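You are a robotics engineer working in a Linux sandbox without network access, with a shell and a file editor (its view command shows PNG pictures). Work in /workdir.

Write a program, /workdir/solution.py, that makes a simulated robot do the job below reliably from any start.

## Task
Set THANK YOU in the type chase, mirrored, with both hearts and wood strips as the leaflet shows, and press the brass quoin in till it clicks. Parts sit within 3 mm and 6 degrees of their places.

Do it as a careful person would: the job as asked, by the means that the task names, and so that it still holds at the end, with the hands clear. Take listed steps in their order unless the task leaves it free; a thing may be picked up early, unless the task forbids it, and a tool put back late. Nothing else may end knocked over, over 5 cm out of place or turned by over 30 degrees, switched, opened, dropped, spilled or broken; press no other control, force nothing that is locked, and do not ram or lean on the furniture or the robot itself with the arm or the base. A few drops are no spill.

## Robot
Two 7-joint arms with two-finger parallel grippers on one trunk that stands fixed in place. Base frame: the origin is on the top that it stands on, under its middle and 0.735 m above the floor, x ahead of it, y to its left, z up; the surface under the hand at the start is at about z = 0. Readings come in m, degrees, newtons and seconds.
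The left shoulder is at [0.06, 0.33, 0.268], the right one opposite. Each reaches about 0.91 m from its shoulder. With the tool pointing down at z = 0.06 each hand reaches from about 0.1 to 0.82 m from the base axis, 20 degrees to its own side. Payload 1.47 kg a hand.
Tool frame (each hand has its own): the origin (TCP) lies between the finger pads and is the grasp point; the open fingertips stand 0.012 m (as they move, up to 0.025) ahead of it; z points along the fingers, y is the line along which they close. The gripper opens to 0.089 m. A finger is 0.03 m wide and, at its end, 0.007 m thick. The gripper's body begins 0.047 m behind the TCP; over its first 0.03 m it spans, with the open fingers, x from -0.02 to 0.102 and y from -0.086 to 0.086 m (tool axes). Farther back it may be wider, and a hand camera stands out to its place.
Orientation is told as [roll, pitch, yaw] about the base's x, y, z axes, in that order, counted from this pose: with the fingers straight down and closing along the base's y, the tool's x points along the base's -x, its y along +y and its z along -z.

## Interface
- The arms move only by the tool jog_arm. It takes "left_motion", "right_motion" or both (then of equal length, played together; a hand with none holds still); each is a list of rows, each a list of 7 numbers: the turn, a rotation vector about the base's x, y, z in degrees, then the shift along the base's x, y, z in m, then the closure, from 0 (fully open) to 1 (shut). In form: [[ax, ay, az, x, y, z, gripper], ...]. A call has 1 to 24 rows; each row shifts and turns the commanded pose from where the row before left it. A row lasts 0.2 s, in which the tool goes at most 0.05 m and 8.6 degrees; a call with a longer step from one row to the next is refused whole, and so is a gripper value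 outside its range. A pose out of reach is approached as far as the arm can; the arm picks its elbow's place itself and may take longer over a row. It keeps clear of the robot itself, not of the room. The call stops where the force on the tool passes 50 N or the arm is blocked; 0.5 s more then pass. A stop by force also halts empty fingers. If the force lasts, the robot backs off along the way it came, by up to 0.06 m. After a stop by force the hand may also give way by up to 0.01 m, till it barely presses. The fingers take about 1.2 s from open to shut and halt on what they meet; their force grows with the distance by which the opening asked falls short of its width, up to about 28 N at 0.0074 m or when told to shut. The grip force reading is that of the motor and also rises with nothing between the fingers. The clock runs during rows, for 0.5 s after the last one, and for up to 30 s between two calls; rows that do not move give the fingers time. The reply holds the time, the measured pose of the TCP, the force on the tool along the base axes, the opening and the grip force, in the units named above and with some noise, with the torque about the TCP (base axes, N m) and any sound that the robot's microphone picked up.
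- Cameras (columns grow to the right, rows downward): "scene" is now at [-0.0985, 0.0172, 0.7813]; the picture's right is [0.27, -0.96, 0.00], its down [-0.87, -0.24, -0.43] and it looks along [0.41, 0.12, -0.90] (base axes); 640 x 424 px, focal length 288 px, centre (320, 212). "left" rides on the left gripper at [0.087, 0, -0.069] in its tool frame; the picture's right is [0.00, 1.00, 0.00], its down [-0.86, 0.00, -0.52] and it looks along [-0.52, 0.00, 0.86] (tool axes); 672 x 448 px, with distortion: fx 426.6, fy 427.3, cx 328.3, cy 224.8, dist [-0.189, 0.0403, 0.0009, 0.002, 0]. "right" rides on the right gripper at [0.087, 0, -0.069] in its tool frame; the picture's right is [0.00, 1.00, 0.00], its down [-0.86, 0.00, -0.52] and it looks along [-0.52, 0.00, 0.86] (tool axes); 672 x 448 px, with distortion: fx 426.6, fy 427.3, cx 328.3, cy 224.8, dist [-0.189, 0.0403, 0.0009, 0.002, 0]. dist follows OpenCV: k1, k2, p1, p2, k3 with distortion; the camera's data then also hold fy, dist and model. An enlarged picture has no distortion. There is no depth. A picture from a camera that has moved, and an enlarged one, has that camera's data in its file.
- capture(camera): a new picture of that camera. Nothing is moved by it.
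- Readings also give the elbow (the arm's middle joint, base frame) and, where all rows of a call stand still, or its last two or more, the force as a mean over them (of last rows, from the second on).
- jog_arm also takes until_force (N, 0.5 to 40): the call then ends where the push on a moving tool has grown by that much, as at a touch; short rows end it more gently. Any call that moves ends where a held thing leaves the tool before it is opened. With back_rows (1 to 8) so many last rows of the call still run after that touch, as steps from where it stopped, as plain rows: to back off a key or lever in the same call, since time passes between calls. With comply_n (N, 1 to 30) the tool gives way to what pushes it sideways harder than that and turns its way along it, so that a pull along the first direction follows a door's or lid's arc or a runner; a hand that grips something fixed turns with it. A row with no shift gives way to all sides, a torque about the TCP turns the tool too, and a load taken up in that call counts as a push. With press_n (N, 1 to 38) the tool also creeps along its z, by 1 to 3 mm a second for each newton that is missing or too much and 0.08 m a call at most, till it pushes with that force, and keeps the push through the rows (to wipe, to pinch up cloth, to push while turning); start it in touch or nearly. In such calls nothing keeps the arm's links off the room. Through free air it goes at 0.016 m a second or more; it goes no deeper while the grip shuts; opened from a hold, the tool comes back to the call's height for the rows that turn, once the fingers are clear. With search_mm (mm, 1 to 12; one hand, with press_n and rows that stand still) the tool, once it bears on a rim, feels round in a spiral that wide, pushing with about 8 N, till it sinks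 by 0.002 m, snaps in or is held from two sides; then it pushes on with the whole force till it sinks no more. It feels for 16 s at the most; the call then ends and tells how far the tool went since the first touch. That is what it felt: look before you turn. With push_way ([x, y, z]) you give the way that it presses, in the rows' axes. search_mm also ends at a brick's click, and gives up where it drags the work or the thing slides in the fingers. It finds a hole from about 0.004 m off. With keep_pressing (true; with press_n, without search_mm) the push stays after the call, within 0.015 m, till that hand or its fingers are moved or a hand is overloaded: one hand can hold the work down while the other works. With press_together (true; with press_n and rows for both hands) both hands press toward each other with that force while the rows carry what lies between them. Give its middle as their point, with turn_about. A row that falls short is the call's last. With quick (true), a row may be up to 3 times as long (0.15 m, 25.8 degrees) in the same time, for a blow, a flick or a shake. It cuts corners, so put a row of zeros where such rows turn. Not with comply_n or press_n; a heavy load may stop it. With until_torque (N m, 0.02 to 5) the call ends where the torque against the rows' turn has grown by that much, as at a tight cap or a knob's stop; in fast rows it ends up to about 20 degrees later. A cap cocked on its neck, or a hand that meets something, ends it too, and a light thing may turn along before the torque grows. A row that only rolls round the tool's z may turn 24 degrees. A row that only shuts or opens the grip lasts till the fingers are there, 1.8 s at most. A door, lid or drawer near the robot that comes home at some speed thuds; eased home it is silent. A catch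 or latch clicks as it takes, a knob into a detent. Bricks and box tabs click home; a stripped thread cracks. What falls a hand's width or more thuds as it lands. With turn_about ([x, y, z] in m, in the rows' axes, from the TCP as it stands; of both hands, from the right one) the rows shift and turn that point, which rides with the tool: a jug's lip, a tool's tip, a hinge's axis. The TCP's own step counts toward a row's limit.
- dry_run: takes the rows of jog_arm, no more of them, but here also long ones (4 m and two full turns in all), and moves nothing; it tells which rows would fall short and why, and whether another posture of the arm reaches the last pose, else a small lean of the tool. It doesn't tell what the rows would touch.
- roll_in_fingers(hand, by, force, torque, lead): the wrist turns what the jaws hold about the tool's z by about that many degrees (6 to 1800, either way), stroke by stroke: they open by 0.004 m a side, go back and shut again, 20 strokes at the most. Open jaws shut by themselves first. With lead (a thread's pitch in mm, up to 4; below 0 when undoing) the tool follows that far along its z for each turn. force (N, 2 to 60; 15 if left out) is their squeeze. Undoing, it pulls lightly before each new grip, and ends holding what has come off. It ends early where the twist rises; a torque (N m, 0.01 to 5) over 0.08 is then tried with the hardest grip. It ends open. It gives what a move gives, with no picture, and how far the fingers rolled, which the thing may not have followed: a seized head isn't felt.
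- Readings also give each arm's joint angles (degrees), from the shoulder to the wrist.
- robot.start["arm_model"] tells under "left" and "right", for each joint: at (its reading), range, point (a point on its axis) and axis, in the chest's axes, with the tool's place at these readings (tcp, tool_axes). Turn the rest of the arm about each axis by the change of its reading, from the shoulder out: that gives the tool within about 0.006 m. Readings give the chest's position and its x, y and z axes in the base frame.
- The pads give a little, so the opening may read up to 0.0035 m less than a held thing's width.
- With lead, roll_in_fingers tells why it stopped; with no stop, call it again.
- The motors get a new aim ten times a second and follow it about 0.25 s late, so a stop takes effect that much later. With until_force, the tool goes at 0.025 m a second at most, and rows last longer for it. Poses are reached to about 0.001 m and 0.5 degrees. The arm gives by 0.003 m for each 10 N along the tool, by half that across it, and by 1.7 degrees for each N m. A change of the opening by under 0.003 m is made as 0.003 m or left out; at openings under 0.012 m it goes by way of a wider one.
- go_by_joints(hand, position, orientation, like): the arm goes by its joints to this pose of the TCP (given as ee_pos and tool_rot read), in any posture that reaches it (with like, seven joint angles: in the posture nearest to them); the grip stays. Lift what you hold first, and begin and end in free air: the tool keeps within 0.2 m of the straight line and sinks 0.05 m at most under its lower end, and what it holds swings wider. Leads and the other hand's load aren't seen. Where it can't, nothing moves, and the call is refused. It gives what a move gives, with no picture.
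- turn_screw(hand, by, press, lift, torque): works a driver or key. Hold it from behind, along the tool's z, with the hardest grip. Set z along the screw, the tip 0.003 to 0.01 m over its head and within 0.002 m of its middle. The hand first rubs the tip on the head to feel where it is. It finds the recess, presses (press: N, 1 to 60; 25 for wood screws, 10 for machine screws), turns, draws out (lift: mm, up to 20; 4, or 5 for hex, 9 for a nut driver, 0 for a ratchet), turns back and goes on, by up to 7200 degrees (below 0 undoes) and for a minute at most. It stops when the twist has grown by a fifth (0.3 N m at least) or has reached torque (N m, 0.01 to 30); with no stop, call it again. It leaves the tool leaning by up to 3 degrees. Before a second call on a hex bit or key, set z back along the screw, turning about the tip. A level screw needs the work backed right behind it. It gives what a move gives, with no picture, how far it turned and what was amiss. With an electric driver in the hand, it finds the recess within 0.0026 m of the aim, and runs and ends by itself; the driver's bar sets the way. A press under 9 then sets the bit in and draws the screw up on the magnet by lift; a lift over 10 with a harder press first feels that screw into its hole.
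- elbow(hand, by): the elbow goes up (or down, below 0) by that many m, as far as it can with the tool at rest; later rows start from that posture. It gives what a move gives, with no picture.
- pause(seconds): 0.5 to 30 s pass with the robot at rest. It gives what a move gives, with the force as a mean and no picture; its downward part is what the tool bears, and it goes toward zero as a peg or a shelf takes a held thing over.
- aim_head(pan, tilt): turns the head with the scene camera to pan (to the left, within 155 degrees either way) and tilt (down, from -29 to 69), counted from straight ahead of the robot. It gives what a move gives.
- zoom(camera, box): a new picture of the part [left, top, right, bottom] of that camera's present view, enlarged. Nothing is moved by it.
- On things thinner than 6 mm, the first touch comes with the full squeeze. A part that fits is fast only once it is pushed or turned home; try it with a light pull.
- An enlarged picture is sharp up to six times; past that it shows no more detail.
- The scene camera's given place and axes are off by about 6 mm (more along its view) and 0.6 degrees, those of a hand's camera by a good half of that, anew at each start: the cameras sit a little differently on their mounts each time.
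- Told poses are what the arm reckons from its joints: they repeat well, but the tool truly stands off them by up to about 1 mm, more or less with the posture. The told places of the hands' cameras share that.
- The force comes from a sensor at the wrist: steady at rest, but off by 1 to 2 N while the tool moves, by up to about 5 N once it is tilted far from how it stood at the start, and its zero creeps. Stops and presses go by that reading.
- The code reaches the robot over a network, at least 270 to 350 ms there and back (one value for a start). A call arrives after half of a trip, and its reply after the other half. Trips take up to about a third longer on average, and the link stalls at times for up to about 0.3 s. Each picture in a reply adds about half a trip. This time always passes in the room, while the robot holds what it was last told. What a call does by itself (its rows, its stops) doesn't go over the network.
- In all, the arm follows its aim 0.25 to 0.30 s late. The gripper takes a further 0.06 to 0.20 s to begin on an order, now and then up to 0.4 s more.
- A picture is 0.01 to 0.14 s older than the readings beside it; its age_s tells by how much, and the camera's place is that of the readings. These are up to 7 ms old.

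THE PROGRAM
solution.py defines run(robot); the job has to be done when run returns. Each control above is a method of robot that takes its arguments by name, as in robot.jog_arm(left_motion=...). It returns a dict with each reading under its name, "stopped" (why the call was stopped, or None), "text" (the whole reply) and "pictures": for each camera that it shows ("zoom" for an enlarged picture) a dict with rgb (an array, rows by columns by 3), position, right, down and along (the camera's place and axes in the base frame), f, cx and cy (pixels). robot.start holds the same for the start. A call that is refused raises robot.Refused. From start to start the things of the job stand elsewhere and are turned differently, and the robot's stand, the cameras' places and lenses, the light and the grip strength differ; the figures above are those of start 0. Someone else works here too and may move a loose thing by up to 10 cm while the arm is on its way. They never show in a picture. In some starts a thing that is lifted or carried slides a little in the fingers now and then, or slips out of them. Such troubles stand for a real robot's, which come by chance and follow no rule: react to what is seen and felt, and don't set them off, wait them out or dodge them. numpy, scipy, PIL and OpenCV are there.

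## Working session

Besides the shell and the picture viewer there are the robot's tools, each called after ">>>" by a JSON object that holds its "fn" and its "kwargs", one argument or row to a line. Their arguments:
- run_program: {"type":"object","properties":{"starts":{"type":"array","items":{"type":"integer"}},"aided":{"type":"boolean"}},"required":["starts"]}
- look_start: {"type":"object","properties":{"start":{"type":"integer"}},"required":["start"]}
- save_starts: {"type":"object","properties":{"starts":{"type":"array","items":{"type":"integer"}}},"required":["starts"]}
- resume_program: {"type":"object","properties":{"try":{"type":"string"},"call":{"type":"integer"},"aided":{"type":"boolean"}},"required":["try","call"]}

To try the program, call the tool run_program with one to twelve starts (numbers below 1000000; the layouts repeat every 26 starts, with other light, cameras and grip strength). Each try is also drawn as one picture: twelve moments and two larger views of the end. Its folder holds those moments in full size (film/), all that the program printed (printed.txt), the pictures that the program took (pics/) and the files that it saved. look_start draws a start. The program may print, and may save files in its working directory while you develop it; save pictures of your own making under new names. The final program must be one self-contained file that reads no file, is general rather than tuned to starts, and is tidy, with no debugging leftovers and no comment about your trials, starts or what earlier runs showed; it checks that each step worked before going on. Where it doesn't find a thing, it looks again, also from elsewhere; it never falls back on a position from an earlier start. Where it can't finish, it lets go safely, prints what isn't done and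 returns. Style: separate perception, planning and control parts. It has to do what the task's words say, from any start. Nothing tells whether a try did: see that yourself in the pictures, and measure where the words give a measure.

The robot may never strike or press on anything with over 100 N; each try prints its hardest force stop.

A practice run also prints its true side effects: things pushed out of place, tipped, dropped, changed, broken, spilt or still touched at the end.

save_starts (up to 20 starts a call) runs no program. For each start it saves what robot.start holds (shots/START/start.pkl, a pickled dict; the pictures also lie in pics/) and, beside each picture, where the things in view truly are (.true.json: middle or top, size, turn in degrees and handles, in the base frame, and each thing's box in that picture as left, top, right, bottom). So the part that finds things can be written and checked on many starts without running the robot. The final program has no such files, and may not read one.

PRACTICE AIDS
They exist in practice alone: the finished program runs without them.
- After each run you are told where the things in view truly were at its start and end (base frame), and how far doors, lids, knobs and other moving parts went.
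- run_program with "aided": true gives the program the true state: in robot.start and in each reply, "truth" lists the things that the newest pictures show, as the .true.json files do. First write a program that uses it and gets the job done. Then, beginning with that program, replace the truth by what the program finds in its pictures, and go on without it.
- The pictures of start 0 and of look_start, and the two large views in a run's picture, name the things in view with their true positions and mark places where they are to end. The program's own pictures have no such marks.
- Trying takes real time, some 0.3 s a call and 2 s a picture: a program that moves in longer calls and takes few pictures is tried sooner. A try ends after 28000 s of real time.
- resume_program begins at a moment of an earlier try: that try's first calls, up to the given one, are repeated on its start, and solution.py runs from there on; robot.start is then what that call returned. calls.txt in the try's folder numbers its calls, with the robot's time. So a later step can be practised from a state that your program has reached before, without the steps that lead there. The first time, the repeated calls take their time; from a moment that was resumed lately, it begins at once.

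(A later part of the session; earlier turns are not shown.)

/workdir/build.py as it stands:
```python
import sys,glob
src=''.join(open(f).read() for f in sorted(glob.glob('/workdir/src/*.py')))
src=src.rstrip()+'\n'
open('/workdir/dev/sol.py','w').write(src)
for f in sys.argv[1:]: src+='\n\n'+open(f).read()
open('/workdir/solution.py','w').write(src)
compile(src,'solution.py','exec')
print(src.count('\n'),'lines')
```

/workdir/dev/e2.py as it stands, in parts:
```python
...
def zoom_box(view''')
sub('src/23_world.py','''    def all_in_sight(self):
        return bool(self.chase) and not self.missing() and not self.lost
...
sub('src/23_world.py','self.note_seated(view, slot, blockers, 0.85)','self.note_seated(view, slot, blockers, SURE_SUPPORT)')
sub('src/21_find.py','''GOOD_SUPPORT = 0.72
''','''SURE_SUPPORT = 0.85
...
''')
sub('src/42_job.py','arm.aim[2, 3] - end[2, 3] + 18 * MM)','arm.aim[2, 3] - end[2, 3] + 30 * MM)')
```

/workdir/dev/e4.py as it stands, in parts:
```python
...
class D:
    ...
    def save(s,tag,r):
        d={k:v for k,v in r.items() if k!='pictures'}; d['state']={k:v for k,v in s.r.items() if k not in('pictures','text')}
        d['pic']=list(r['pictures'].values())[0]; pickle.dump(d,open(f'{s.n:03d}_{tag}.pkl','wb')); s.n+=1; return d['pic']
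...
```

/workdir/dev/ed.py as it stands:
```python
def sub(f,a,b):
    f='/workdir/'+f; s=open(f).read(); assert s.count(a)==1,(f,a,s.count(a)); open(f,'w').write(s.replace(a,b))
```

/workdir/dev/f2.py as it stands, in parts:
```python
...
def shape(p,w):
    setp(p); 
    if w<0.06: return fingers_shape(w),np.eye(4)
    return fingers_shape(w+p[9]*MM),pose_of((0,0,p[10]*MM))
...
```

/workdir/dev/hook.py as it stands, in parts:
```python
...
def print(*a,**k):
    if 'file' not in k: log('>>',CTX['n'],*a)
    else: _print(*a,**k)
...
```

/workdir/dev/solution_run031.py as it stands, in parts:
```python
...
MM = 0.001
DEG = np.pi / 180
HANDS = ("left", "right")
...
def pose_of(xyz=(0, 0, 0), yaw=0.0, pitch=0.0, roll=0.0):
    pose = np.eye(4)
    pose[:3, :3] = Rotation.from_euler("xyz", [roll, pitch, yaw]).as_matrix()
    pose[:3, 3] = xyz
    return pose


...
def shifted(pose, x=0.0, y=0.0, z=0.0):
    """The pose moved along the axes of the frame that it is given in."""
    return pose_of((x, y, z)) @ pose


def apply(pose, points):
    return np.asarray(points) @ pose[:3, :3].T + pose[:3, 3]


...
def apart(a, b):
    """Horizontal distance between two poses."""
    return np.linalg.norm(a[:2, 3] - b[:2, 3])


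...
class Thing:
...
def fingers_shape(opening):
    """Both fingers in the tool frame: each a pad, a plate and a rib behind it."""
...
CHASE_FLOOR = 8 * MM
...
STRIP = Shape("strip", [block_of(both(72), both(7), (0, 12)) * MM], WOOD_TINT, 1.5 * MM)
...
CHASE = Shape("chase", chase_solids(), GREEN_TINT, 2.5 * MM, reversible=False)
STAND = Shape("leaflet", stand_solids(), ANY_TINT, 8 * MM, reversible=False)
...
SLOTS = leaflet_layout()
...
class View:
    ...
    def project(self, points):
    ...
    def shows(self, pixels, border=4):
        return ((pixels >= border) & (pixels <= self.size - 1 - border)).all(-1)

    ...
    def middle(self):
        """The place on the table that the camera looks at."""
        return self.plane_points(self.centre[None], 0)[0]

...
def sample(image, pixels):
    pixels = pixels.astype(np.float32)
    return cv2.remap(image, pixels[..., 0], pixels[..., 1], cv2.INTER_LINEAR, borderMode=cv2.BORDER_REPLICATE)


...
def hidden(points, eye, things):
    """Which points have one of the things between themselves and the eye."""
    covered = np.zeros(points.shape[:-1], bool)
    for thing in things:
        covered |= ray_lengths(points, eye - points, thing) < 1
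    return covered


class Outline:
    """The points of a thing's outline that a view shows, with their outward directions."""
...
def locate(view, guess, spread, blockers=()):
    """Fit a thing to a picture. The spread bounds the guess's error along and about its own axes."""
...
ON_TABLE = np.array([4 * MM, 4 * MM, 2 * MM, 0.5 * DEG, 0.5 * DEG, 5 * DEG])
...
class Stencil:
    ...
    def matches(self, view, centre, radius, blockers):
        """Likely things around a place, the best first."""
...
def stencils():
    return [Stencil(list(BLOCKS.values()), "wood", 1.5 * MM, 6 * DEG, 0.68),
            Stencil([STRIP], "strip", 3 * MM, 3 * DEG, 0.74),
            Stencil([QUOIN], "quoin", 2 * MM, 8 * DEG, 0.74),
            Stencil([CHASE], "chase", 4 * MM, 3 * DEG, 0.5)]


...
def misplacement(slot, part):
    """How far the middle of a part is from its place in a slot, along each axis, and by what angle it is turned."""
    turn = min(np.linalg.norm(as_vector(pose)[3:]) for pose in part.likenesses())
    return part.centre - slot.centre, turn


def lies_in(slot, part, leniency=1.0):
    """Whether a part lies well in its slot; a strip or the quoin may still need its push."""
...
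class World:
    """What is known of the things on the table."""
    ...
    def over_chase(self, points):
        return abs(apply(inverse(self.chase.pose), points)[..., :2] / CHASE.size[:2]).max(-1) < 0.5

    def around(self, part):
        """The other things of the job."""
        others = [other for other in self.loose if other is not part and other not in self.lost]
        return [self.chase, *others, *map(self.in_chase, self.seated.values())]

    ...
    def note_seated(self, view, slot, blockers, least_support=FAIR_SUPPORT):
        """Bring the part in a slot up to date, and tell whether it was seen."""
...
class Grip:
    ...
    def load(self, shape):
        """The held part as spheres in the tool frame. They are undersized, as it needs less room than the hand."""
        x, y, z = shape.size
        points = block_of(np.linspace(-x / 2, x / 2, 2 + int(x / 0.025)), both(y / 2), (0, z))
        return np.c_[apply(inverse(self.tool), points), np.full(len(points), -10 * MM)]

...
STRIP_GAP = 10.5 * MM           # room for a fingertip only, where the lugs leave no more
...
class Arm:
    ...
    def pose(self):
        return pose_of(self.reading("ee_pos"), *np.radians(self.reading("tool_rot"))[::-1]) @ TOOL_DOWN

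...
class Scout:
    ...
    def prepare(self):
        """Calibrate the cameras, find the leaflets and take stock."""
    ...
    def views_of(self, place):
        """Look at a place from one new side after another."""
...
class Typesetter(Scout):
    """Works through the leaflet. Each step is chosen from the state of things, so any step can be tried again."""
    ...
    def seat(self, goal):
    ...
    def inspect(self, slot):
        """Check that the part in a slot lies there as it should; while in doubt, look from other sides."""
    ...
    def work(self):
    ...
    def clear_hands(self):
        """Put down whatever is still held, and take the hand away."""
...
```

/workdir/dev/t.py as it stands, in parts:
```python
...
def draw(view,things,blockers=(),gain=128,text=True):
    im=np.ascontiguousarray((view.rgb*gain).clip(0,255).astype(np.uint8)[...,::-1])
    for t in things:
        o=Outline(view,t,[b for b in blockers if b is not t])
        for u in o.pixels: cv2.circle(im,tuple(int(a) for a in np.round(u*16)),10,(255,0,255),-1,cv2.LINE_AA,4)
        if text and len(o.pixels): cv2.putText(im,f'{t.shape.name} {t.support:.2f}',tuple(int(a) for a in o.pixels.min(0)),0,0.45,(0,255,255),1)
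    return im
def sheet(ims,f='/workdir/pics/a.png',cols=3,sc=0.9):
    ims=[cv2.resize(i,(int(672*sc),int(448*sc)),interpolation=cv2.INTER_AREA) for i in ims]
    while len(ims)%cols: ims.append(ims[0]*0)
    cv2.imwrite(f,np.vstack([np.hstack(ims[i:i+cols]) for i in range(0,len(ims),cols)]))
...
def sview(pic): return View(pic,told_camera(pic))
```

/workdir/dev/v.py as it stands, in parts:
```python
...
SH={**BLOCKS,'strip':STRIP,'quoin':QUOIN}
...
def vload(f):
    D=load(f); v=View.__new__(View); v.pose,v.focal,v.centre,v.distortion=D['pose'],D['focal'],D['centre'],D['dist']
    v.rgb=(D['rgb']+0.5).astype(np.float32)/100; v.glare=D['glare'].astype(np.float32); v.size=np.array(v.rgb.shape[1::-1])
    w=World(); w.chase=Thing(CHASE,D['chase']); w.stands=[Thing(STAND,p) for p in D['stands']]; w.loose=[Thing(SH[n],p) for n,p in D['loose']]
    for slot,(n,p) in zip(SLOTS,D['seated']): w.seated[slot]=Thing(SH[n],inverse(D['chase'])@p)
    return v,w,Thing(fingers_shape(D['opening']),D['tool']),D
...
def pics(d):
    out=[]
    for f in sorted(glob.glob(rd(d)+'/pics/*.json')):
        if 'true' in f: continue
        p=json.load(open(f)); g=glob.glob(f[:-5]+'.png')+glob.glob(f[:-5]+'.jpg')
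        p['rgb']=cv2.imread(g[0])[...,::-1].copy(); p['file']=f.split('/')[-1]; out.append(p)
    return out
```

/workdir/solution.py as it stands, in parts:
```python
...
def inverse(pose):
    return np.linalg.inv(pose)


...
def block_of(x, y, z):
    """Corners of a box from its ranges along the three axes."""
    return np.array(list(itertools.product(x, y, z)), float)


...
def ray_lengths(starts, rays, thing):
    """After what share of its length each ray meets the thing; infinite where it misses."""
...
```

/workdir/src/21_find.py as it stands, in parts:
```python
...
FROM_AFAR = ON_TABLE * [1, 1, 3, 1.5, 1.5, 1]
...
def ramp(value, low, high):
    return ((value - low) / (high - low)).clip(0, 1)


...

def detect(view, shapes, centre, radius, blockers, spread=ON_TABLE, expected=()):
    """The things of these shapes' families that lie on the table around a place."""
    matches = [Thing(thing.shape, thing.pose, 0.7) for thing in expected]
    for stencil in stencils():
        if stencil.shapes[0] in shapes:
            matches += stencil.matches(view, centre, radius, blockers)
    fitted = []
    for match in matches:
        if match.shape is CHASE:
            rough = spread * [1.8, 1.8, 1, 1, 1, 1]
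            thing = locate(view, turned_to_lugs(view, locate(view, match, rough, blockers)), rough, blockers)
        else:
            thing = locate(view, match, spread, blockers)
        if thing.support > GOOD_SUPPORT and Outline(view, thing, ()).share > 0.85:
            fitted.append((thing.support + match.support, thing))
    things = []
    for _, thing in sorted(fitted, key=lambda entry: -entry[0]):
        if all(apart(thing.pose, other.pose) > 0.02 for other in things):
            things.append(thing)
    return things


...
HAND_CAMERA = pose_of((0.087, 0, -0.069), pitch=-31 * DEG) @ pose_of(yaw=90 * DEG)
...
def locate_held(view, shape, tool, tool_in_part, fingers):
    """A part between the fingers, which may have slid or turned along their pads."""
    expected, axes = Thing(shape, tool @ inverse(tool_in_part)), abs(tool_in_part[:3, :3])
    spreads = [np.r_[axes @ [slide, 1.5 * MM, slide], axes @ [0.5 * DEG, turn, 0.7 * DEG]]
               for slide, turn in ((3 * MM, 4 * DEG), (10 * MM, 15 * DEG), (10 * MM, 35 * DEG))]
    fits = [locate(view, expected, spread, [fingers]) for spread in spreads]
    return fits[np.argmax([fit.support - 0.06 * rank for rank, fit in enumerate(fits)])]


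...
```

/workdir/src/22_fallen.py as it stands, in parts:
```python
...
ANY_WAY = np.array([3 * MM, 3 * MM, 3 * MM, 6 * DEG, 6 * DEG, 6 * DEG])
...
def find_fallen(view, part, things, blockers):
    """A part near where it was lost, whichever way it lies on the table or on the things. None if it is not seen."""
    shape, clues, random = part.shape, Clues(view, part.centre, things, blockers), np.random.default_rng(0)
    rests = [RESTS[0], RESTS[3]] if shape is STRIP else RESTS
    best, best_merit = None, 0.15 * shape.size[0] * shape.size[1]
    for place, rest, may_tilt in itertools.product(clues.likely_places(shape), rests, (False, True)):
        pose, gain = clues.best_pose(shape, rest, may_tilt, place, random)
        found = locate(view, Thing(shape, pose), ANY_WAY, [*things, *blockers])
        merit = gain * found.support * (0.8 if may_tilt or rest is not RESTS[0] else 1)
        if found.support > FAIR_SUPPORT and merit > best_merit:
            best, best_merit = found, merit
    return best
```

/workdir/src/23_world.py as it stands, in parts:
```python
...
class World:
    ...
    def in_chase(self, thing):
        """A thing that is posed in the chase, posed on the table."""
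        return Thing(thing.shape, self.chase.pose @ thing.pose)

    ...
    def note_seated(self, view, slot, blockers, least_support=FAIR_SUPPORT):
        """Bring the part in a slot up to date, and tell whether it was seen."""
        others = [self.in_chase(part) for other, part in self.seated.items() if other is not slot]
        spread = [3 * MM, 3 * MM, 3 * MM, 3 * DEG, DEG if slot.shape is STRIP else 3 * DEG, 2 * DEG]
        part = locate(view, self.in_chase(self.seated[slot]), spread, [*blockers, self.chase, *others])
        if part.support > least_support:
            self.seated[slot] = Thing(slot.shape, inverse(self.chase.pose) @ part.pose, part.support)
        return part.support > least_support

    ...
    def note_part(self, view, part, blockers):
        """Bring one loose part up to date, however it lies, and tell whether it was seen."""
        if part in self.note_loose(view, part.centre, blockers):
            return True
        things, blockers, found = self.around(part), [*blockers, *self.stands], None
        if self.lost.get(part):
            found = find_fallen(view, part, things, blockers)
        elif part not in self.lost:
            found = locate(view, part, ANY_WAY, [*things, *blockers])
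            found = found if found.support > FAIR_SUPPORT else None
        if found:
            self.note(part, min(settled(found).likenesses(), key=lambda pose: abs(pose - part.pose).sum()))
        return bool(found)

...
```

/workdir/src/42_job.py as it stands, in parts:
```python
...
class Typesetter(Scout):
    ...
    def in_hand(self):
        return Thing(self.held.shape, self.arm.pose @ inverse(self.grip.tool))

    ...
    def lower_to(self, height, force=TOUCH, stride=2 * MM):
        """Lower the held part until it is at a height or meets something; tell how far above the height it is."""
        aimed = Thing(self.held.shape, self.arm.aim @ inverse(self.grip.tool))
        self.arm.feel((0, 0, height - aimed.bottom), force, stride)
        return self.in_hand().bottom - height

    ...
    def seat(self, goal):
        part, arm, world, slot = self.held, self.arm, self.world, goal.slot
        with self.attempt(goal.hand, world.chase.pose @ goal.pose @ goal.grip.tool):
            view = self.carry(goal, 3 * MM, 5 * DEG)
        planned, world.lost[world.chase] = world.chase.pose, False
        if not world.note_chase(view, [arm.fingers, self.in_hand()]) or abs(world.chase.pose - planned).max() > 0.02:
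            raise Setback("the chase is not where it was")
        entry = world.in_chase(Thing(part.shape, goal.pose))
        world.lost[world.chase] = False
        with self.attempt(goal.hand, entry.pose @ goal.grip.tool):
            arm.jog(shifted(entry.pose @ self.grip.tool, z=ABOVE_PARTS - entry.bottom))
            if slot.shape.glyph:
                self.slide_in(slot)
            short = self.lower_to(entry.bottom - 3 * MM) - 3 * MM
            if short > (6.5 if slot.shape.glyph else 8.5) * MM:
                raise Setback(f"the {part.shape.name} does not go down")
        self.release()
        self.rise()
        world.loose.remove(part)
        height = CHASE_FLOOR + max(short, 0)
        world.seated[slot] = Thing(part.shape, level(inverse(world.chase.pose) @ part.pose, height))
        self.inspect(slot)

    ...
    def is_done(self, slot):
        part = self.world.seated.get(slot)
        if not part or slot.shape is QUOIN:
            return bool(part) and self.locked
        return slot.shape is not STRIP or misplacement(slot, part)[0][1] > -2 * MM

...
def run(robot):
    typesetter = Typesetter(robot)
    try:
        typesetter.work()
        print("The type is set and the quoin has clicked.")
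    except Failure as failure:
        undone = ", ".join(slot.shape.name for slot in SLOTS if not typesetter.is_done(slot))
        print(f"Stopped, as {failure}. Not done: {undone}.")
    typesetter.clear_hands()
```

View /workdir/pics/a.png

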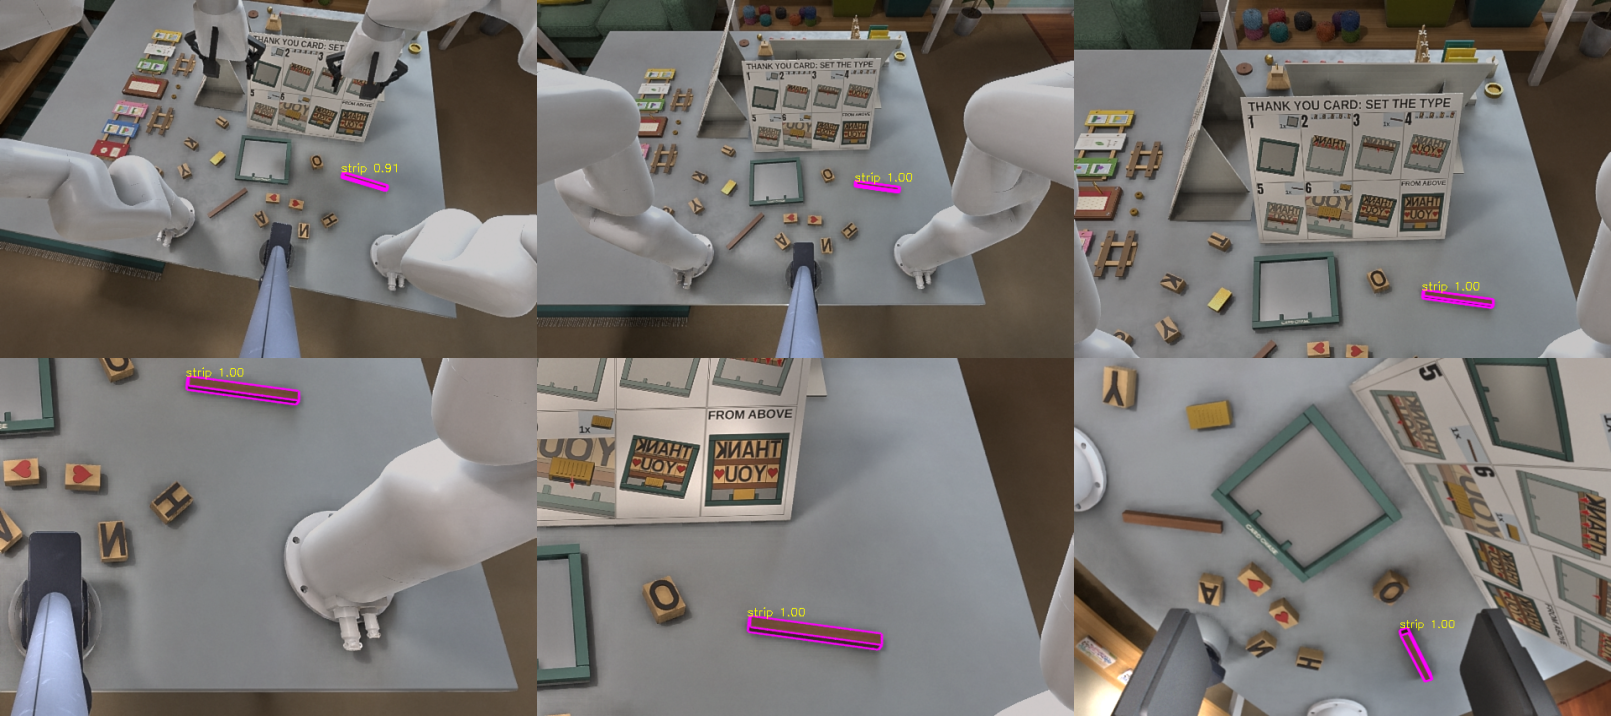

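```bash
cd /workdir/dev && cat > s2.py <<'EOF'
from v import *
P=pics('/workdir/runs/032_start1071')
ims=[]
for p in P[13:]:
    if int(p['file'][:3])>471: break
    v=sview(p)
    if np.linalg.norm(v.middle[:2]-(0.285,-0.247))>0.3: continue
    M=stencils()[1].matches(v,v.middle,0.16,[])
    for m in M:
        t=locate(v,m,ON_TABLE*1.5)
        if t.pose[1,3]<0:
            print(p['file'],np.round(t.pose[:2,3]*1e3),round(m.support,2),round(t.support,2),round(Outline(v,t,()).share,2)); ims.append(draw(v,[t]))
sheet(ims[:3],cols=3,sc=0.7)
EOF
python3 s2.py; ls -d /workdir/runs/0{26,27,28,29,30}* | wc -l; ls /workdir/runs/0{29,30}*/v*.pkl | wc -l; python3 - <<'EOF'
import pickle,glob
D=pickle.load(open(sorted(glob.glob('/workdir/runs/030_start22/v*.pkl'))[20],'rb'))
print([t for t in D['truth'] if 'strip' in t['name']][:1])
EOF
```

```text
325_right.json [ 285. -253.] 0.93 0.96 1.0
346_left.json [ 289. -235.] 0.82 0.93 0.98
28
1005
[{'name': 'wood furniture strip', 'centre': [0.258, 0.08, 0.006], 'size': [0.144, 0.014, 0.012], 'yaw': 5.0, 'tilt': 0, 'foot_top_z': [0.0, 0.012]}]
```

View /workdir/pics/a.png

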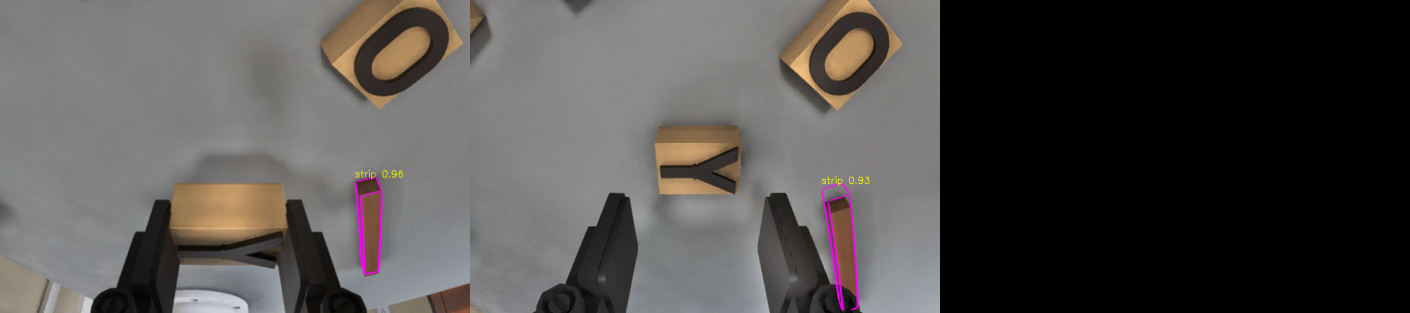

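```bash
cd /workdir/dev && cat > s3.py <<'EOF'
from v import *
# gather strip cases with truth
cases=[]
for f in sorted(glob.glob('/workdir/runs/02[89]*/v*.pkl')+glob.glob('/workdir/runs/030*/v*.pkl')):
    v,w,fg,D=vload(f)
    for t in D['truth'] or []:
        if 'strip' in t['name'] and t['tilt']<3 and abs(t['foot_top_z'][1]-t['foot_top_z'][0]-0.012)<0.0012:
            th=Thing(STRIP,pose_of((*t['centre'][:2],t['foot_top_z'][0]),np.radians(t['yaw'])))
            held=[Thing(SH[D['held'][0]],D['held'][1])] if D['held'] else []
            inchase=w.over_chase(th.centre)
            bl=[fg,*w.stands,*[h for h in held if apart(h.pose,th.pose)>0.02 or h.shape is not STRIP]]+([w.chase]+[q for q in map(w.in_chase,w.seated.values()) if apart(q.pose,th.pose)>0.022 or q.shape is not STRIP] if inchase else [])
            if Outline(v,th,bl).share<0.3 or np.linalg.norm(th.centre-v.eye)>0.4: continue
            r=locate(v,th,ON_TABLE,bl)
            if r.support>0.55: cases.append((f,th.pose,r.pose,r.support,inchase,[(b.shape.name,b.pose) for b in bl[1:]]))
pickle.dump(cases,open('strips.pkl','wb')); print(len(cases),sum(c[4] for c in cases))
R=[]
for f,tp,rp,s,inch,bl in cases:
    v,w,fg,D=vload(f); B=[fg]+[Thing({**SH,'chase':CHASE,'leaflet':STAND}[n],p) for n,p in bl]
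    x=np.arange(-100,101)*MM; pts=apply(rp,np.c_[x,0*x,0*x+6*MM]); px=v.project(pts)
    ok=v.shows(px)&~hidden(pts,v.eye,B); c=np.log(sample(cv2.GaussianBlur(v.rgb,(0,0),1.5),px[None])[0]+0.03)
    R+=[(inch,abs(a)<0.062,k[0]-k[1],k[1]-k[2],k[1]) for a,k,o in zip(x,c,ok) if o and (abs(a)<0.062 or abs(a)>0.085)]
R=np.array(R)
for inch in (0,1):
  for ins in (1,0):
    S=R[(R[:,0]==inch)&(R[:,1]==ins)]; print('chase' if inch else 'table','on' if ins else 'beyond',len(S))
    for j,n in ((2,'red'),(3,'yel'),(4,'logG')): print('   ',n,np.percentile(S[:,j],[0.2,1,5,50,90,95,99]))
EOF
time python3 s3.py
```

```text
617 361
table on 22976
    red [0.02 0.1  0.23 0.36 0.41 0.42 0.44]
    yel [-0.04  0.02  0.12  0.29  0.37  0.39  0.43]
    logG [-1.93 -1.37 -1.03 -0.38 -0.17 -0.1   0.15]
table beyond 3551
    red [-0.12 -0.08 -0.04 -0.    0.02  0.03  0.16]
    yel [-0.34 -0.1  -0.05 -0.    0.02  0.05  0.14]
    logG [-1.97 -1.46 -0.17  0.08  0.17  0.22  0.39]
chase on 33702
    red [0.09 0.12 0.16 0.37 0.43 0.44 0.48]
    yel [0.01 0.04 0.07 0.29 0.39 0.42 0.5 ]
    logG [-2.   -1.66 -1.21 -0.31 -0.01  0.07  0.22]
chase beyond 2629
    red [-0.27 -0.23 -0.16 -0.01  0.04  0.06  0.11]
    yel [-0.1  -0.07 -0.03  0.01  0.07  0.09  0.15]
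    logG [-1.98 -1.28 -0.94  0.    0.36  0.44  0.56]
real	2m18.853s
user	2m8.468s
sys	0m6.636s
```

```bash
cd /workdir/dev && python3 - <<'EOF'
from ed import sub
sub('src/21_find.py', '''def detect(view, shapes, centre, radius, blockers, spread=ON_TABLE, expected=()):
''', '''def lengthwise_error(view, strip, blockers):
    """How far along its length a strip lies from its fit. Its long edges do not tell that, but its colour does."""
    points = apply(strip.pose, block_of(np.arange(-150, 151) * MM, [0], [STRIP.size[2] / 2]))
    pixels = view.project(points)[None]
    logs = np.log(sample(cv2.GaussianBlur(view.rgb, (0, 0), 1.5), pixels) + 0.03)
    reddish = ramp(logs[..., 0] - logs[..., 1], 0.05, 0.13)
    plain = (logs[..., 1] > -1.5) & (sample(view.glare, pixels) < 0.5)
    shown = view.shows(pixels) & ~hidden(points, view.eye, blockers)
    shifts = np.arange(-70, 71, 2) * MM
    covered = ray_lengths(view.eye - shifts[:, None, None] * strip.pose[:3, 0], points - view.eye, strip) < np.inf
    gains = (covered * plain * shown * (4 * reddish - 3)).sum(1)
    return shifts[np.argmax(gains - 0.3 * abs(shifts) / MM)]


def locate_part(view, guess, spread, blockers):
    """Fit a part to a picture; a strip is also sought along its length."""
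    part = locate(view, guess, spread, blockers)
    error = lengthwise_error(view, part, blockers) if part.shape is STRIP and part.support else 0
    if abs(error) > 3 * MM:
        return locate(view, Thing(STRIP, part.pose @ pose_of((error, 0, 0))), spread, blockers)
    return part


def detect(view, shapes, centre, radius, blockers, spread=ON_TABLE, expected=()):
''')
sub('src/21_find.py', "            thing = locate(view, match, spread, blockers)\n", "            thing = locate_part(view, match, spread, blockers)\n")
sub('src/21_find.py', "    fits = [locate(view, expected, spread, [fingers]) for spread in spreads]", "    fits = [locate_part(view, expected, spread, [fingers]) for spread in spreads]")
sub('src/22_fallen.py', "found = locate(view, Thing(shape, pose), ANY_WAY", "found = locate_part(view, Thing(shape, pose), ANY_WAY")
sub('src/23_world.py', "part = locate(view, self.in_chase(self.seated[slot])", "part = locate_part(view, self.in_chase(self.seated[slot])")
sub('src/23_world.py', "found = locate(view, part, ANY_WAY", "found = locate_part(view, part, ANY_WAY")
EOF
cd /workdir && cp solution.py dev/keep.py && python3 build.py && cd dev && cat > s4.py <<'EOF'
from v import *
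cases=load('strips.pkl'); k=int(sys.argv[1]); out=[]
for i,(f,tp,rp,s,inch,bl) in list(enumerate(cases))[k::2]:
    v,w,fg,D=vload(f); B=[fg]+[Thing({**SH,'chase':CHASE,'leaflet':STAND}[n],p) for n,p in bl]
    row=[]
    for d in (0,12,-12,35,-35):
        g=Thing(STRIP,rp@pose_of((d*MM,0,0))); a=locate(v,g,ON_TABLE,B)
        e=lengthwise_error(v,a,B) if a.support else 0
        b=locate(v,Thing(STRIP,a.pose@pose_of((e,0,0))),ON_TABLE,B) if abs(e)>3*MM else a
        row+=[(inverse(tp)@a.pose)[0,3]*1e3,a.support,e*1e3,(inverse(tp)@b.pose)[0,3]*1e3,b.support]
    out.append([i,inch,np.linalg.norm(tp[:2,3]-v.middle[:2])]+row)
np.save(f's4_{k}.npy',np.array(out))
EOF
export OMP_NUM_THREADS=1 OPENBLAS_NUM_THREADS=1; (python3 s4.py 0 & python3 s4.py 1; wait); cat > s5.py <<'EOF'
import numpy as np
np.set_printoptions(suppress=True,linewidth=200,precision=2)
R=np.vstack([np.load(f's4_{k}.npy') for k in (0,1)])
for inch in (0,1):
    S=R[R[:,1]==inch]; print('chase' if inch else 'table',len(S))
    for j,d in enumerate((0,12,-12,35,-35)):
        a,sa,e,b,sb=S[:,3+5*j:8+5*j].T
        print('  ',d,'wrong&accepted before',((abs(a)>5)&(sa>.55)).sum(),'after',((abs(b)>5)&(sb>.55)).sum(),'right after',((abs(b)<=5)&(sb>.55)).sum(),'made worse',((abs(a)<=4)&(abs(b)>4)).sum())
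print(R[(abs(R[:,5])>3)][:,:8])
EOF
python3 s5.py
```

```text
2309 lines
table 256
   0 wrong&accepted before 0 after 2 right after 253 made worse 3
   12 wrong&accepted before 229 after 21 right after 234 made worse 0
   -12 wrong&accepted before 227 after 24 right after 231 made worse 0
   35 wrong&accepted before 201 after 22 right after 215 made worse 0
   -35 wrong&accepted before 204 after 24 right after 215 made worse 0
chase 361
   0 wrong&accepted before 0 after 4 right after 342 made worse 4
   12 wrong&accepted before 279 after 102 right after 219 made worse 0
   -12 wrong&accepted before 288 after 124 right after 197 made worse 0
   35 wrong&accepted before 252 after 101 right after 215 made worse 0
   -35 wrong&accepted before 243 after 118 right after 191 made worse 0
[[ 12.     1.     0.06   0.14   0.74   4.     0.43   0.74]
 [ 18.     1.     0.04   1.08   0.7   -4.     0.87   0.76]
 [ 30.     1.     0.12   0.01   1.    10.    12.03   1.  ]
 [ 58.     1.     0.05   0.46   1.     4.     3.63   0.87]
 [ 70.     1.     0.18   1.33   1.    -6.    -3.98   1.  ]
 [108.     1.     0.06   0.05   0.66  -4.    -0.41   0.64]
 [140.     1.     0.05  -0.11   0.6    4.     3.57   0.53]
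 [292.     1.     0.06  -0.25   0.59   4.     2.75   0.55]
 [390.     0.     0.25   0.     0.77  36.    36.05   0.79]
 [486.     1.     0.14   0.33   0.78  -6.    -5.64   0.77]
 [508.     1.     0.06   0.02   0.64   4.     5.7    0.59]
 [510.     0.     0.2   -0.88   0.61 -70.   -68.49   0.  ]
 [ 71.     1.     0.2   -0.96   0.79   4.     2.51   0.81]
 [107.     1.     0.05   0.26   0.73  -4.    -3.24   0.5 ]
 [139.     1.     0.05  -0.5    0.74   4.     3.13   0.68]
 [167.     1.     0.06   0.     0.58  -4.    -6.06   0.58]
 [189.     1.     0.06   0.01   0.99   4.     0.28   1.  ]
 [235.     1.     0.06   0.59   0.64  -4.    -3.15   0.5 ]
 [419.     0.     0.16   0.14   0.85  -6.    -5.62   0.72]
 [447.     0.     0.13   3.57   1.    -4.     0.08   1.  ]
 [487.     1.     0.06  -0.3    0.83   4.     0.29   0.92]
 [507.     1.     0.06  -0.02   0.69   4.     0.53   0.68]]
```

```bash
cd /workdir/dev && cat > s6.py <<'EOF'
from v import *
cases=load('strips.pkl'); R=np.vstack([np.load(f's4_{k}.npy') for k in (0,1)])
miss=[int(r[0]) for r in R if r[1]==1 and r[2]<0.08 and any(abs(r[6+5*j])>5 and r[7+5*j]>.55 for j in (3,4))]
print(len(miss),((R[:,1]==1)&(R[:,2]<0.08)).sum())
ims=[]
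for i in [30,390,510,167,508,419]+miss[::max(1,len(miss)//6)][:6]:
    f,tp,rp,s,inch,bl=cases[i]; v,w,fg,D=vload(f); B=[fg]+[Thing({**SH,'chase':CHASE,'leaflet':STAND}[n],p) for n,p in bl]
    im=draw(v,[Thing(STRIP,rp,s)],B,text=False); cv2.putText(im,str(i),(5,22),0,0.8,(0,255,255),2); ims.append(im)
sheet(ims,cols=4,sc=0.62)
EOF
python3 s6.py
```

```text
149 338
```

View /workdir/pics/a.png

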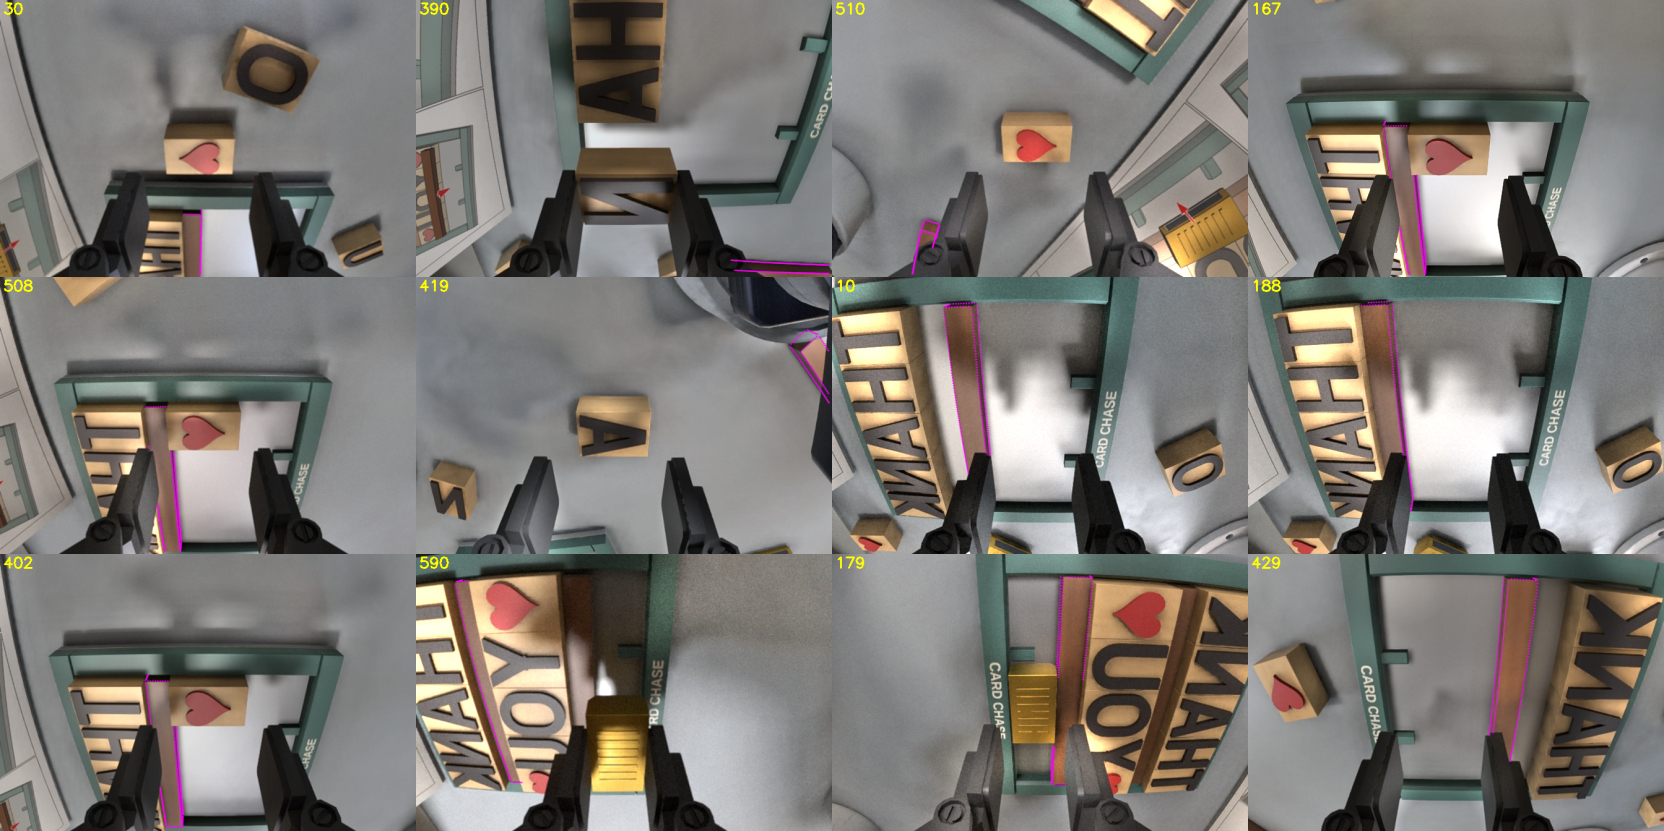

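```bash
cd /workdir/dev && python3 - <<'EOF'
from ed import sub
sub('src/21_find.py', '''    plain = (logs[..., 1] > -1.5) & (sample(view.glare, pixels) < 0.5)
    shown = view.shows(pixels) & ~hidden(points, view.eye, blockers)
    shifts = np.arange(-70, 71, 2) * MM
    covered = ray_lengths(view.eye - shifts[:, None, None] * strip.pose[:3, 0], points - view.eye, strip) < np.inf
    gains = (covered * plain * shown * (4 * reddish - 3)).sum(1)
    return shifts[np.argmax(gains - 0.3 * abs(shifts) / MM)]
''', '''    plain = view.shows(pixels) & (logs[..., 1] > -1.5) & (sample(view.glare, pixels) < 0.5)
    signs_for = reddish * ~hidden(points, view.eye, [thing for thing in blockers if thing.shape is not CHASE])
    signs_against = (1 - reddish) * ~hidden(points, view.eye, blockers)
    shifts = np.arange(-70, 71, 2) * MM
    covered = ray_lengths(view.eye - shifts[:, None, None] * strip.pose[:3, 0], points - view.eye, strip) < np.inf
    gains = (covered * plain * (signs_for - 3 * signs_against)).sum(1)
    return shifts[np.argmax(gains - 0.3 * abs(shifts) / MM)]
''')
sub('src/21_find.py', '''    if abs(error) > 3 * MM:
        return locate(view, Thing(STRIP, part.pose @ pose_of((error, 0, 0))), spread, blockers)
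    return part
''', '''    if abs(error) < 3 * MM:
        return part
    slid = locate(view, Thing(STRIP, part.pose @ pose_of((error, 0, 0))), spread, blockers)
    return slid if abs(error) > 7 * MM or slid.support > part.support + 0.02 else part
''')
sub('src/42_job.py', '''            short = self.lower_to(entry.bottom - 3 * MM) - 3 * MM
            if short > (6.5 if slot.shape.glyph else 8.5) * MM:
''', '''            self.lower_to(entry.bottom - 3 * MM)
            short = self.in_hand().bottom - CHASE_FLOOR
            if short > (6.5 if slot.shape.glyph else 8.5) * MM:
''')
sub('src/42_job.py', '''        height = CHASE_FLOOR + max(short, 0)
''', '''        height = CHASE_FLOOR + (0 if slot.shape is STRIP else max(short, 0))
''')
EOF
cd /workdir && python3 build.py && cd dev && python3 - <<'EOF'
s=open('s4.py').read()
s=s.replace("""        e=lengthwise_error(v,a,B) if a.support else 0
        b=locate(v,Thing(STRIP,a.pose@pose_of((e,0,0))),ON_TABLE,B) if abs(e)>3*MM else a
""","""        b=locate_part(v,g,ON_TABLE,B); e=(inverse(a.pose)@b.pose)[0,3]
""").replace("for d in (0,12,-12,35,-35):","for d in (0,6,-12,35,-35):")
open('s4.py','w').write(s)
s=open('s5.py').read().replace("(0,12,-12,35,-35)","(0,6,-12,35,-35)"); open('s5.py','w').write(s)
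EOF
cat > s7.py <<'EOF'
from v import *
P={p['file'][:3]:p for p in pics('/workdir/runs/032_start1071')}
ims=[]
v=sview(P['471']); t=locate_part(v,Thing(STRIP,pose_of((0.291,-0.207,0),81*DEG)),ANY_WAY,[]); print('pick',t.pose[:3,3]*1e3,t.support)
for n,op in (('484',19),('487',88.9),('490',38),('496',38),('522',31)):
    v=sview(P[n]); tool=v.pose@inverse(HAND_CAMERA); fg=Thing(fingers_shape(op*MM),tool)
    w=World(); w.chase=Thing(CHASE,pose_of((0.304,0.095,0),-86*DEG))
    for s in SLOTS[:12]: w.seated[s]=Thing(s.shape,s.pose)
    s=SLOTS[11]; w.seated[s]=Thing(STRIP,shifted(s.pose,y=-0.0105 if n<'496' else 0))
    w.chase=locate(v,w.chase,FROM_AFAR*1.5,[fg,*w.around(None)[1:]])
    ok=w.note_seated(v,s,[fg]); o,t=misplacement(s,w.seated[s]); print(n,'chase',round(w.chase.support,2),'seen',ok,o*1e3,t/DEG,w.seated[s].support,'ACCEPTED' if ok and lies_in(s,w.seated[s]) else 'rejected')
EOF
python3 s7.py; export OMP_NUM_THREADS=1 OPENBLAS_NUM_THREADS=1; (python3 s4.py 0 & python3 s4.py 1; wait); python3 s5.py
```

```text
2312 lines
pick [ 284.71 -245.07    1.84] 1.0
484 chase 0.9 seen True [-37.54  -9.31   1.81] 0.40847309554494793 0.7852760736196319 rejected
487 chase 0.99 seen True [-36.33  -7.75   0.58] 6.3249005466918105 0.9884393063583815 rejected
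490 chase 0.83 seen True [-9.94 -8.96  2.56] 1.7151630171223011 0.8402777777777778 rejected
496 chase 0.83 seen True [-10.     1.03   0.13] 1.4604064341780263 0.868421052631579 rejected
522 chase 0.62 seen True [-34.44   1.18   0.7 ] 1.176387764060965 0.7211538461538461 rejected
table 256
   0 wrong&accepted before 0 after 1 right after 254 made worse 2
   6 wrong&accepted before 99 after 22 right after 232 made worse 0
   -12 wrong&accepted before 227 after 24 right after 231 made worse 0
   35 wrong&accepted before 201 after 22 right after 215 made worse 0
   -35 wrong&accepted before 204 after 24 right after 215 made worse 0
chase 361
   0 wrong&accepted before 0 after 1 right after 349 made worse 2
   6 wrong&accepted before 115 after 61 right after 273 made worse 0
   -12 wrong&accepted before 288 after 107 right after 227 made worse 0
   35 wrong&accepted before 252 after 97 right after 228 made worse 0
   -35 wrong&accepted before 243 after 108 right after 214 made worse 0
[[ 30.     1.     0.12   0.01   1.    12.02  12.03   1.  ]
 [194.     1.     0.07   0.64   0.55 -13.54 -12.89   0.46]
 [390.     0.     0.25   0.     0.77  36.05  36.05   0.79]
 [510.     0.     0.2   -0.88   0.61 -67.59 -68.49   0.  ]]
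```

```bash
cd /workdir
sed -n '80,120p' dev/hook.py; cat > dev/res.py <<'EOF'
def run(robot):
    robot.jog_arm(left_motion=[[0,0,0,0,0,0,0]],right_motion=[[0,0,0,0,0,0.03,0.78]])
    r=robot.jog_arm(left_motion=[[0,0,0,0,0,0,0]]*7,right_motion=[[0,0,0,0,0,0,0]]*7)
    r['pictures']={h:robot.capture(camera=h)['pictures'][h] for h in HANDS}
    class R:
        start=r; Refused=robot.Refused
        def __getattr__(s,n): return getattr(robot,n)
    t=Typesetter(R()); w=t.world
    for s in SLOTS[:12]: w.seated[s]=Thing(s.shape,s.pose)
    s=SLOTS[11]; w.seated[s]=Thing(STRIP,shifted(s.pose,y=-STRIP_GAP))
    t.prepare()
    try:
        next(t.views_of(w.in_chase(s).centre)); t.inspect(s)
    except Setback as e: print('inspect:',e)
    try:
        t.work(); print('done')
    except Failure as e: print('failed',e)
    t.clear_hands()
EOF
python3 build.py dev/hook.py dev/res.py; sed -n '426,431p' runs/032_start1071/calls.txt
```

```text
wrap(Arm,'look',_look)
_run=run
def run(robot):
    t0=time.process_time()
    try: _run(robot)
    except Exception as e: log('CRASH',repr(e),[(f.name,f.lineno) for f in traceback.extract_tb(e.__traceback__) if f.name!='g']); _print('CRASH',repr(e)[:150])
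    log('cpu',round(time.process_time()-t0),'calls',CTX['n'])
def final(robot):
    j=CTX['job']; T=robot.capture(camera='scene').get('truth')
    if not T: return
    c=[t for t in T if 'chase' in t['name']][0]; C=pose_of((*c['centre'][:2],0),np.radians(c['yaw'])); out=[]
    for s in SLOTS:
        n=s.shape.name; m=[t for t in T if (f'letter {n.lower()} ' if len(n)==1 else n) in t['name']]
        t=min(m,key=lambda t:np.linalg.norm(apply(inverse(C),t['centre'])-s.centre),default=None)
        if not t: out.append(n+':?'); continue
        e=np.linalg.norm((apply(inverse(C),t['centre'])-s.centre)[:2])*1e3; per=180 if s.shape.reversible else 360
        a=abs((t['yaw']-c['yaw']+per/2)%per-per/2); z=t['centre'][2]*1e3-(20 if s.shape.glyph else 14 if s.shape is STRIP else 17)
        out.append('.' if e<2.2 and a<3 and abs(z)<1.5 and t['tilt'] in(0,1,2) else f"{n}:{e:.1f}mm/{a:.0f}/z{z:.0f}/t{t['tilt']}")
    log('FINAL',' '.join(out))
_run2=run
def run(robot):
    _run2(robot); final(robot)
2435 lines
426 899.5 s jog_arm
427 900.7 s jog_arm
428 902.2 s jog_arm
429 902.5 s capture
430 904.8 s go_by_joints
431 906.9 s jog_arm
```

```bash
cd /workdir && echo "    final(robot)" >> dev/res.py && python3 build.py dev/hook.py dev/res.py && tail -4 solution.py
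```

```text
2436 lines
        t.work(); print('done')
    except Failure as e: print('failed',e)
    t.clear_hands()
    final(robot)
```

>>> {"fn": "resume_program", "kwargs": {
  "try": "032_start1071",
  "call": 429,
  "aided": true
}}

```text
start 1071: the program crashed; ended at 1039 s after 65 calls; force stops 0; side effects: none; picture: runs/033_start1071/film.png
truly, at the start (base frame, m): type chase middle [0.304, 0.095, 0.009], turned -86.0 degrees; letter t type block middle [0.423, 0.271, 0.012], turned 153.0 degrees; letter h type block middle [0.132, -0.139, 0.012], turned 39.0 degrees; letter a type block middle [0.1, 0.065, 0.012], turned 132.0 degrees; letter n type block middle [0.086, -0.067, 0.012], turned 94.0 degrees; letter k type block middle [0.318, 0.355, 0.012], turned -24.0 degrees; wood furniture strip middle [0.134, 0.179, 0.006], turned -42.0 degrees; heart type block middle [0.171, 0.042, 0.012], turned -175.0 degrees; letter y type block middle [0.213, 0.344, 0.012], turned 129.0 degrees; letter o type block middle [0.324, -0.08, 0.012], turned -68.0 degrees; letter u type block middle [0.186, 0.436, 0.012], turned 65.0 degrees; heart type block middle [0.164, -0.033, 0.012], turned -3.0 degrees; wood furniture strip middle [0.285, -0.247, 0.006], turned 81.0 degrees; brass spring quoin middle [0.279, 0.249, 0.009], turned -30.0 degrees; type leaflet middle [0.526, -0.025, 0.133], turned -88.0 degrees; lantern leaflet middle [0.731, -0.1, 0.133], turned 90.0 degrees
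truly, at the end (base frame, m): type chase middle [0.304, 0.095, 0.009], turned -86.0 degrees; letter t type block middle [0.358, 0.039, 0.02], turned -86.0 degrees; letter h type block middle [0.355, 0.066, 0.02], turned 94.0 degrees; letter a type block middle [0.353, 0.096, 0.02], turned -86.0 degrees; letter n type block middle [0.351, 0.127, 0.02], turned -86.0 degrees; letter k type block middle [0.349, 0.156, 0.02], turned -86.0 degrees; wood furniture strip middle [0.325, 0.097, 0.014], turned -86.0 degrees; heart type block middle [0.292, 0.153, 0.02], turned -86.0 degrees; letter y type block middle [0.299, 0.063, 0.02], turned -86.0 degrees; letter o type block middle [0.297, 0.095, 0.02], turned -86.0 degrees; letter u type block middle [0.294, 0.126, 0.02], turned -86.0 degrees; heart type block middle [0.302, 0.035, 0.02], turned -86.0 degrees; wood furniture strip middle [0.256, 0.128, 0.021], turned -85.0 degrees; brass spring quoin middle [0.279, 0.249, 0.009], turned -30.0 degrees; type leaflet middle [0.526, -0.025, 0.133], turned -88.0 degrees; chipboard spacer middle [0.395, 0.475, 0.011], turned -90.0 degrees
Traceback (most recent call last):
  File "solution.py", line 2433, in run
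    t.work(); print('done')
    ~~~~~~^^
  File "solution.py", line 2283, in work
    self.step()
    ~~~~~~~~~^^
  File "solution.py", line 2275, in step
    return self.push_home(slot) if slot in world.seated else self.bring(slot)
                                                             ~~~~~~~~~~^^^^^^
  File "solution.py", line 2212, in bring
    transfer = self.planner.transfer(slot, self.arm.hand)
  File "solution.py", line 1691, in transfer
    options += [self.staged_transfer(part, goals) for part in parts]
                ~~~~~~~~~~~~~~~~~~~~^^^^^^^^^^^^^
  File "solution.py", line 1673, in staged_transfer
    for spot in self.spots(part.shape, neighbours) if picks else ():
                ~~~~~~~~~~^^^^^^^^^^^^^^^^^^^^^^^^
  File "solution.py", line 1638, in spots
    poses = np.array([pose_of((*place, 0), yaw) for place in self.world.work_area(0.025)
                                                             ~~~~~~~~~~~~~~~~~~~~^^^^^^^
  File "solution.py", line 989, in work_area
    sides = ConvexHull(corners).equations
            ~~~~~~~~~~^^^^^^^^^
  File "scipy/spatial/_qhull.pyx", line 2492, in scipy.spatial._qhull.ConvexHull.__init__
  File "scipy/spatial/_qhull.pyx", line 356, in scipy.spatial._qhull._Qhull.__init__
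scipy.spatial._qhull.QhullError: QH6214 qhull input error: not enough points(2) to construct initial simplex (need 3)

While executing:  | qhull i Qt
Options selected for Qhull 2020.2.r 2020/08/31:
  run-id 1760661959  incidence  Qtriangulate  _pre-merge  _zero-centrum
  _maxoutside  0
```

```bash
cd /workdir && grep -v '! posture' runs/033_start1071/log.txt | cut -c1-220 | tail -20; cd dev && python3 - <<'EOF'
from ed import sub
sub('dev/res.py', "    t.prepare()\n", "    w.places+=[np.array(p) for p in ((.423,.271),(.132,-.139),(.1,.065),(.086,-.067),(.318,.355),(.134,.179),(.186,.436),(.285,-.247),(.324,-.08))]\n    t.prepare()\n")
sub('src/42_job.py', '''    except Failure as failure:
        undone = ", ".join(slot.shape.name for slot in SLOTS if not typesetter.is_done(slot))
        print(f"Stopped, as {failure}. Not done: {undone}.")
''', '''    except Exception as reason:     # a Failure or anything unforeseen: the hands must let go in any case
        undone = ", ".join(slot.shape.name for slot in SLOTS if not typesetter.is_done(slot))
        print(f"Stopped: {reason}. Not done: {undone}.")
''')
EOF
cd .. && python3 build.py dev/hook.py dev/res.py
```

```text
stock 45 missing [] stands ['[518.4 -32.8 -89.5]', '[691.5 292.8 178.2]', '[711.9 -107.7 89.3]']  corr [-14.4 -2.5 0.7 0.1 0.7 -1.2] err type c:6brass :6type l:11
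  seated 55 strip [-36.8 -12.9 0.6] 3.6 0.96
  seated 57 strip [-37.5 -11.6 0.6] 4.3 0.80
  seated 59 strip [-37.6 -11.6 1.5] 3.3 1.00
>> 59 inspect: the strip does not lie in its place
  FALLEN 61 strip ('[255.4 127.8 20.2]', -85, 5, np.float64(1.0)) [([0.325, 0.097, 0.014], -86.0, 0), ([0.256, 0.128, 0.021], -85.0, 5)]
2437 lines
```

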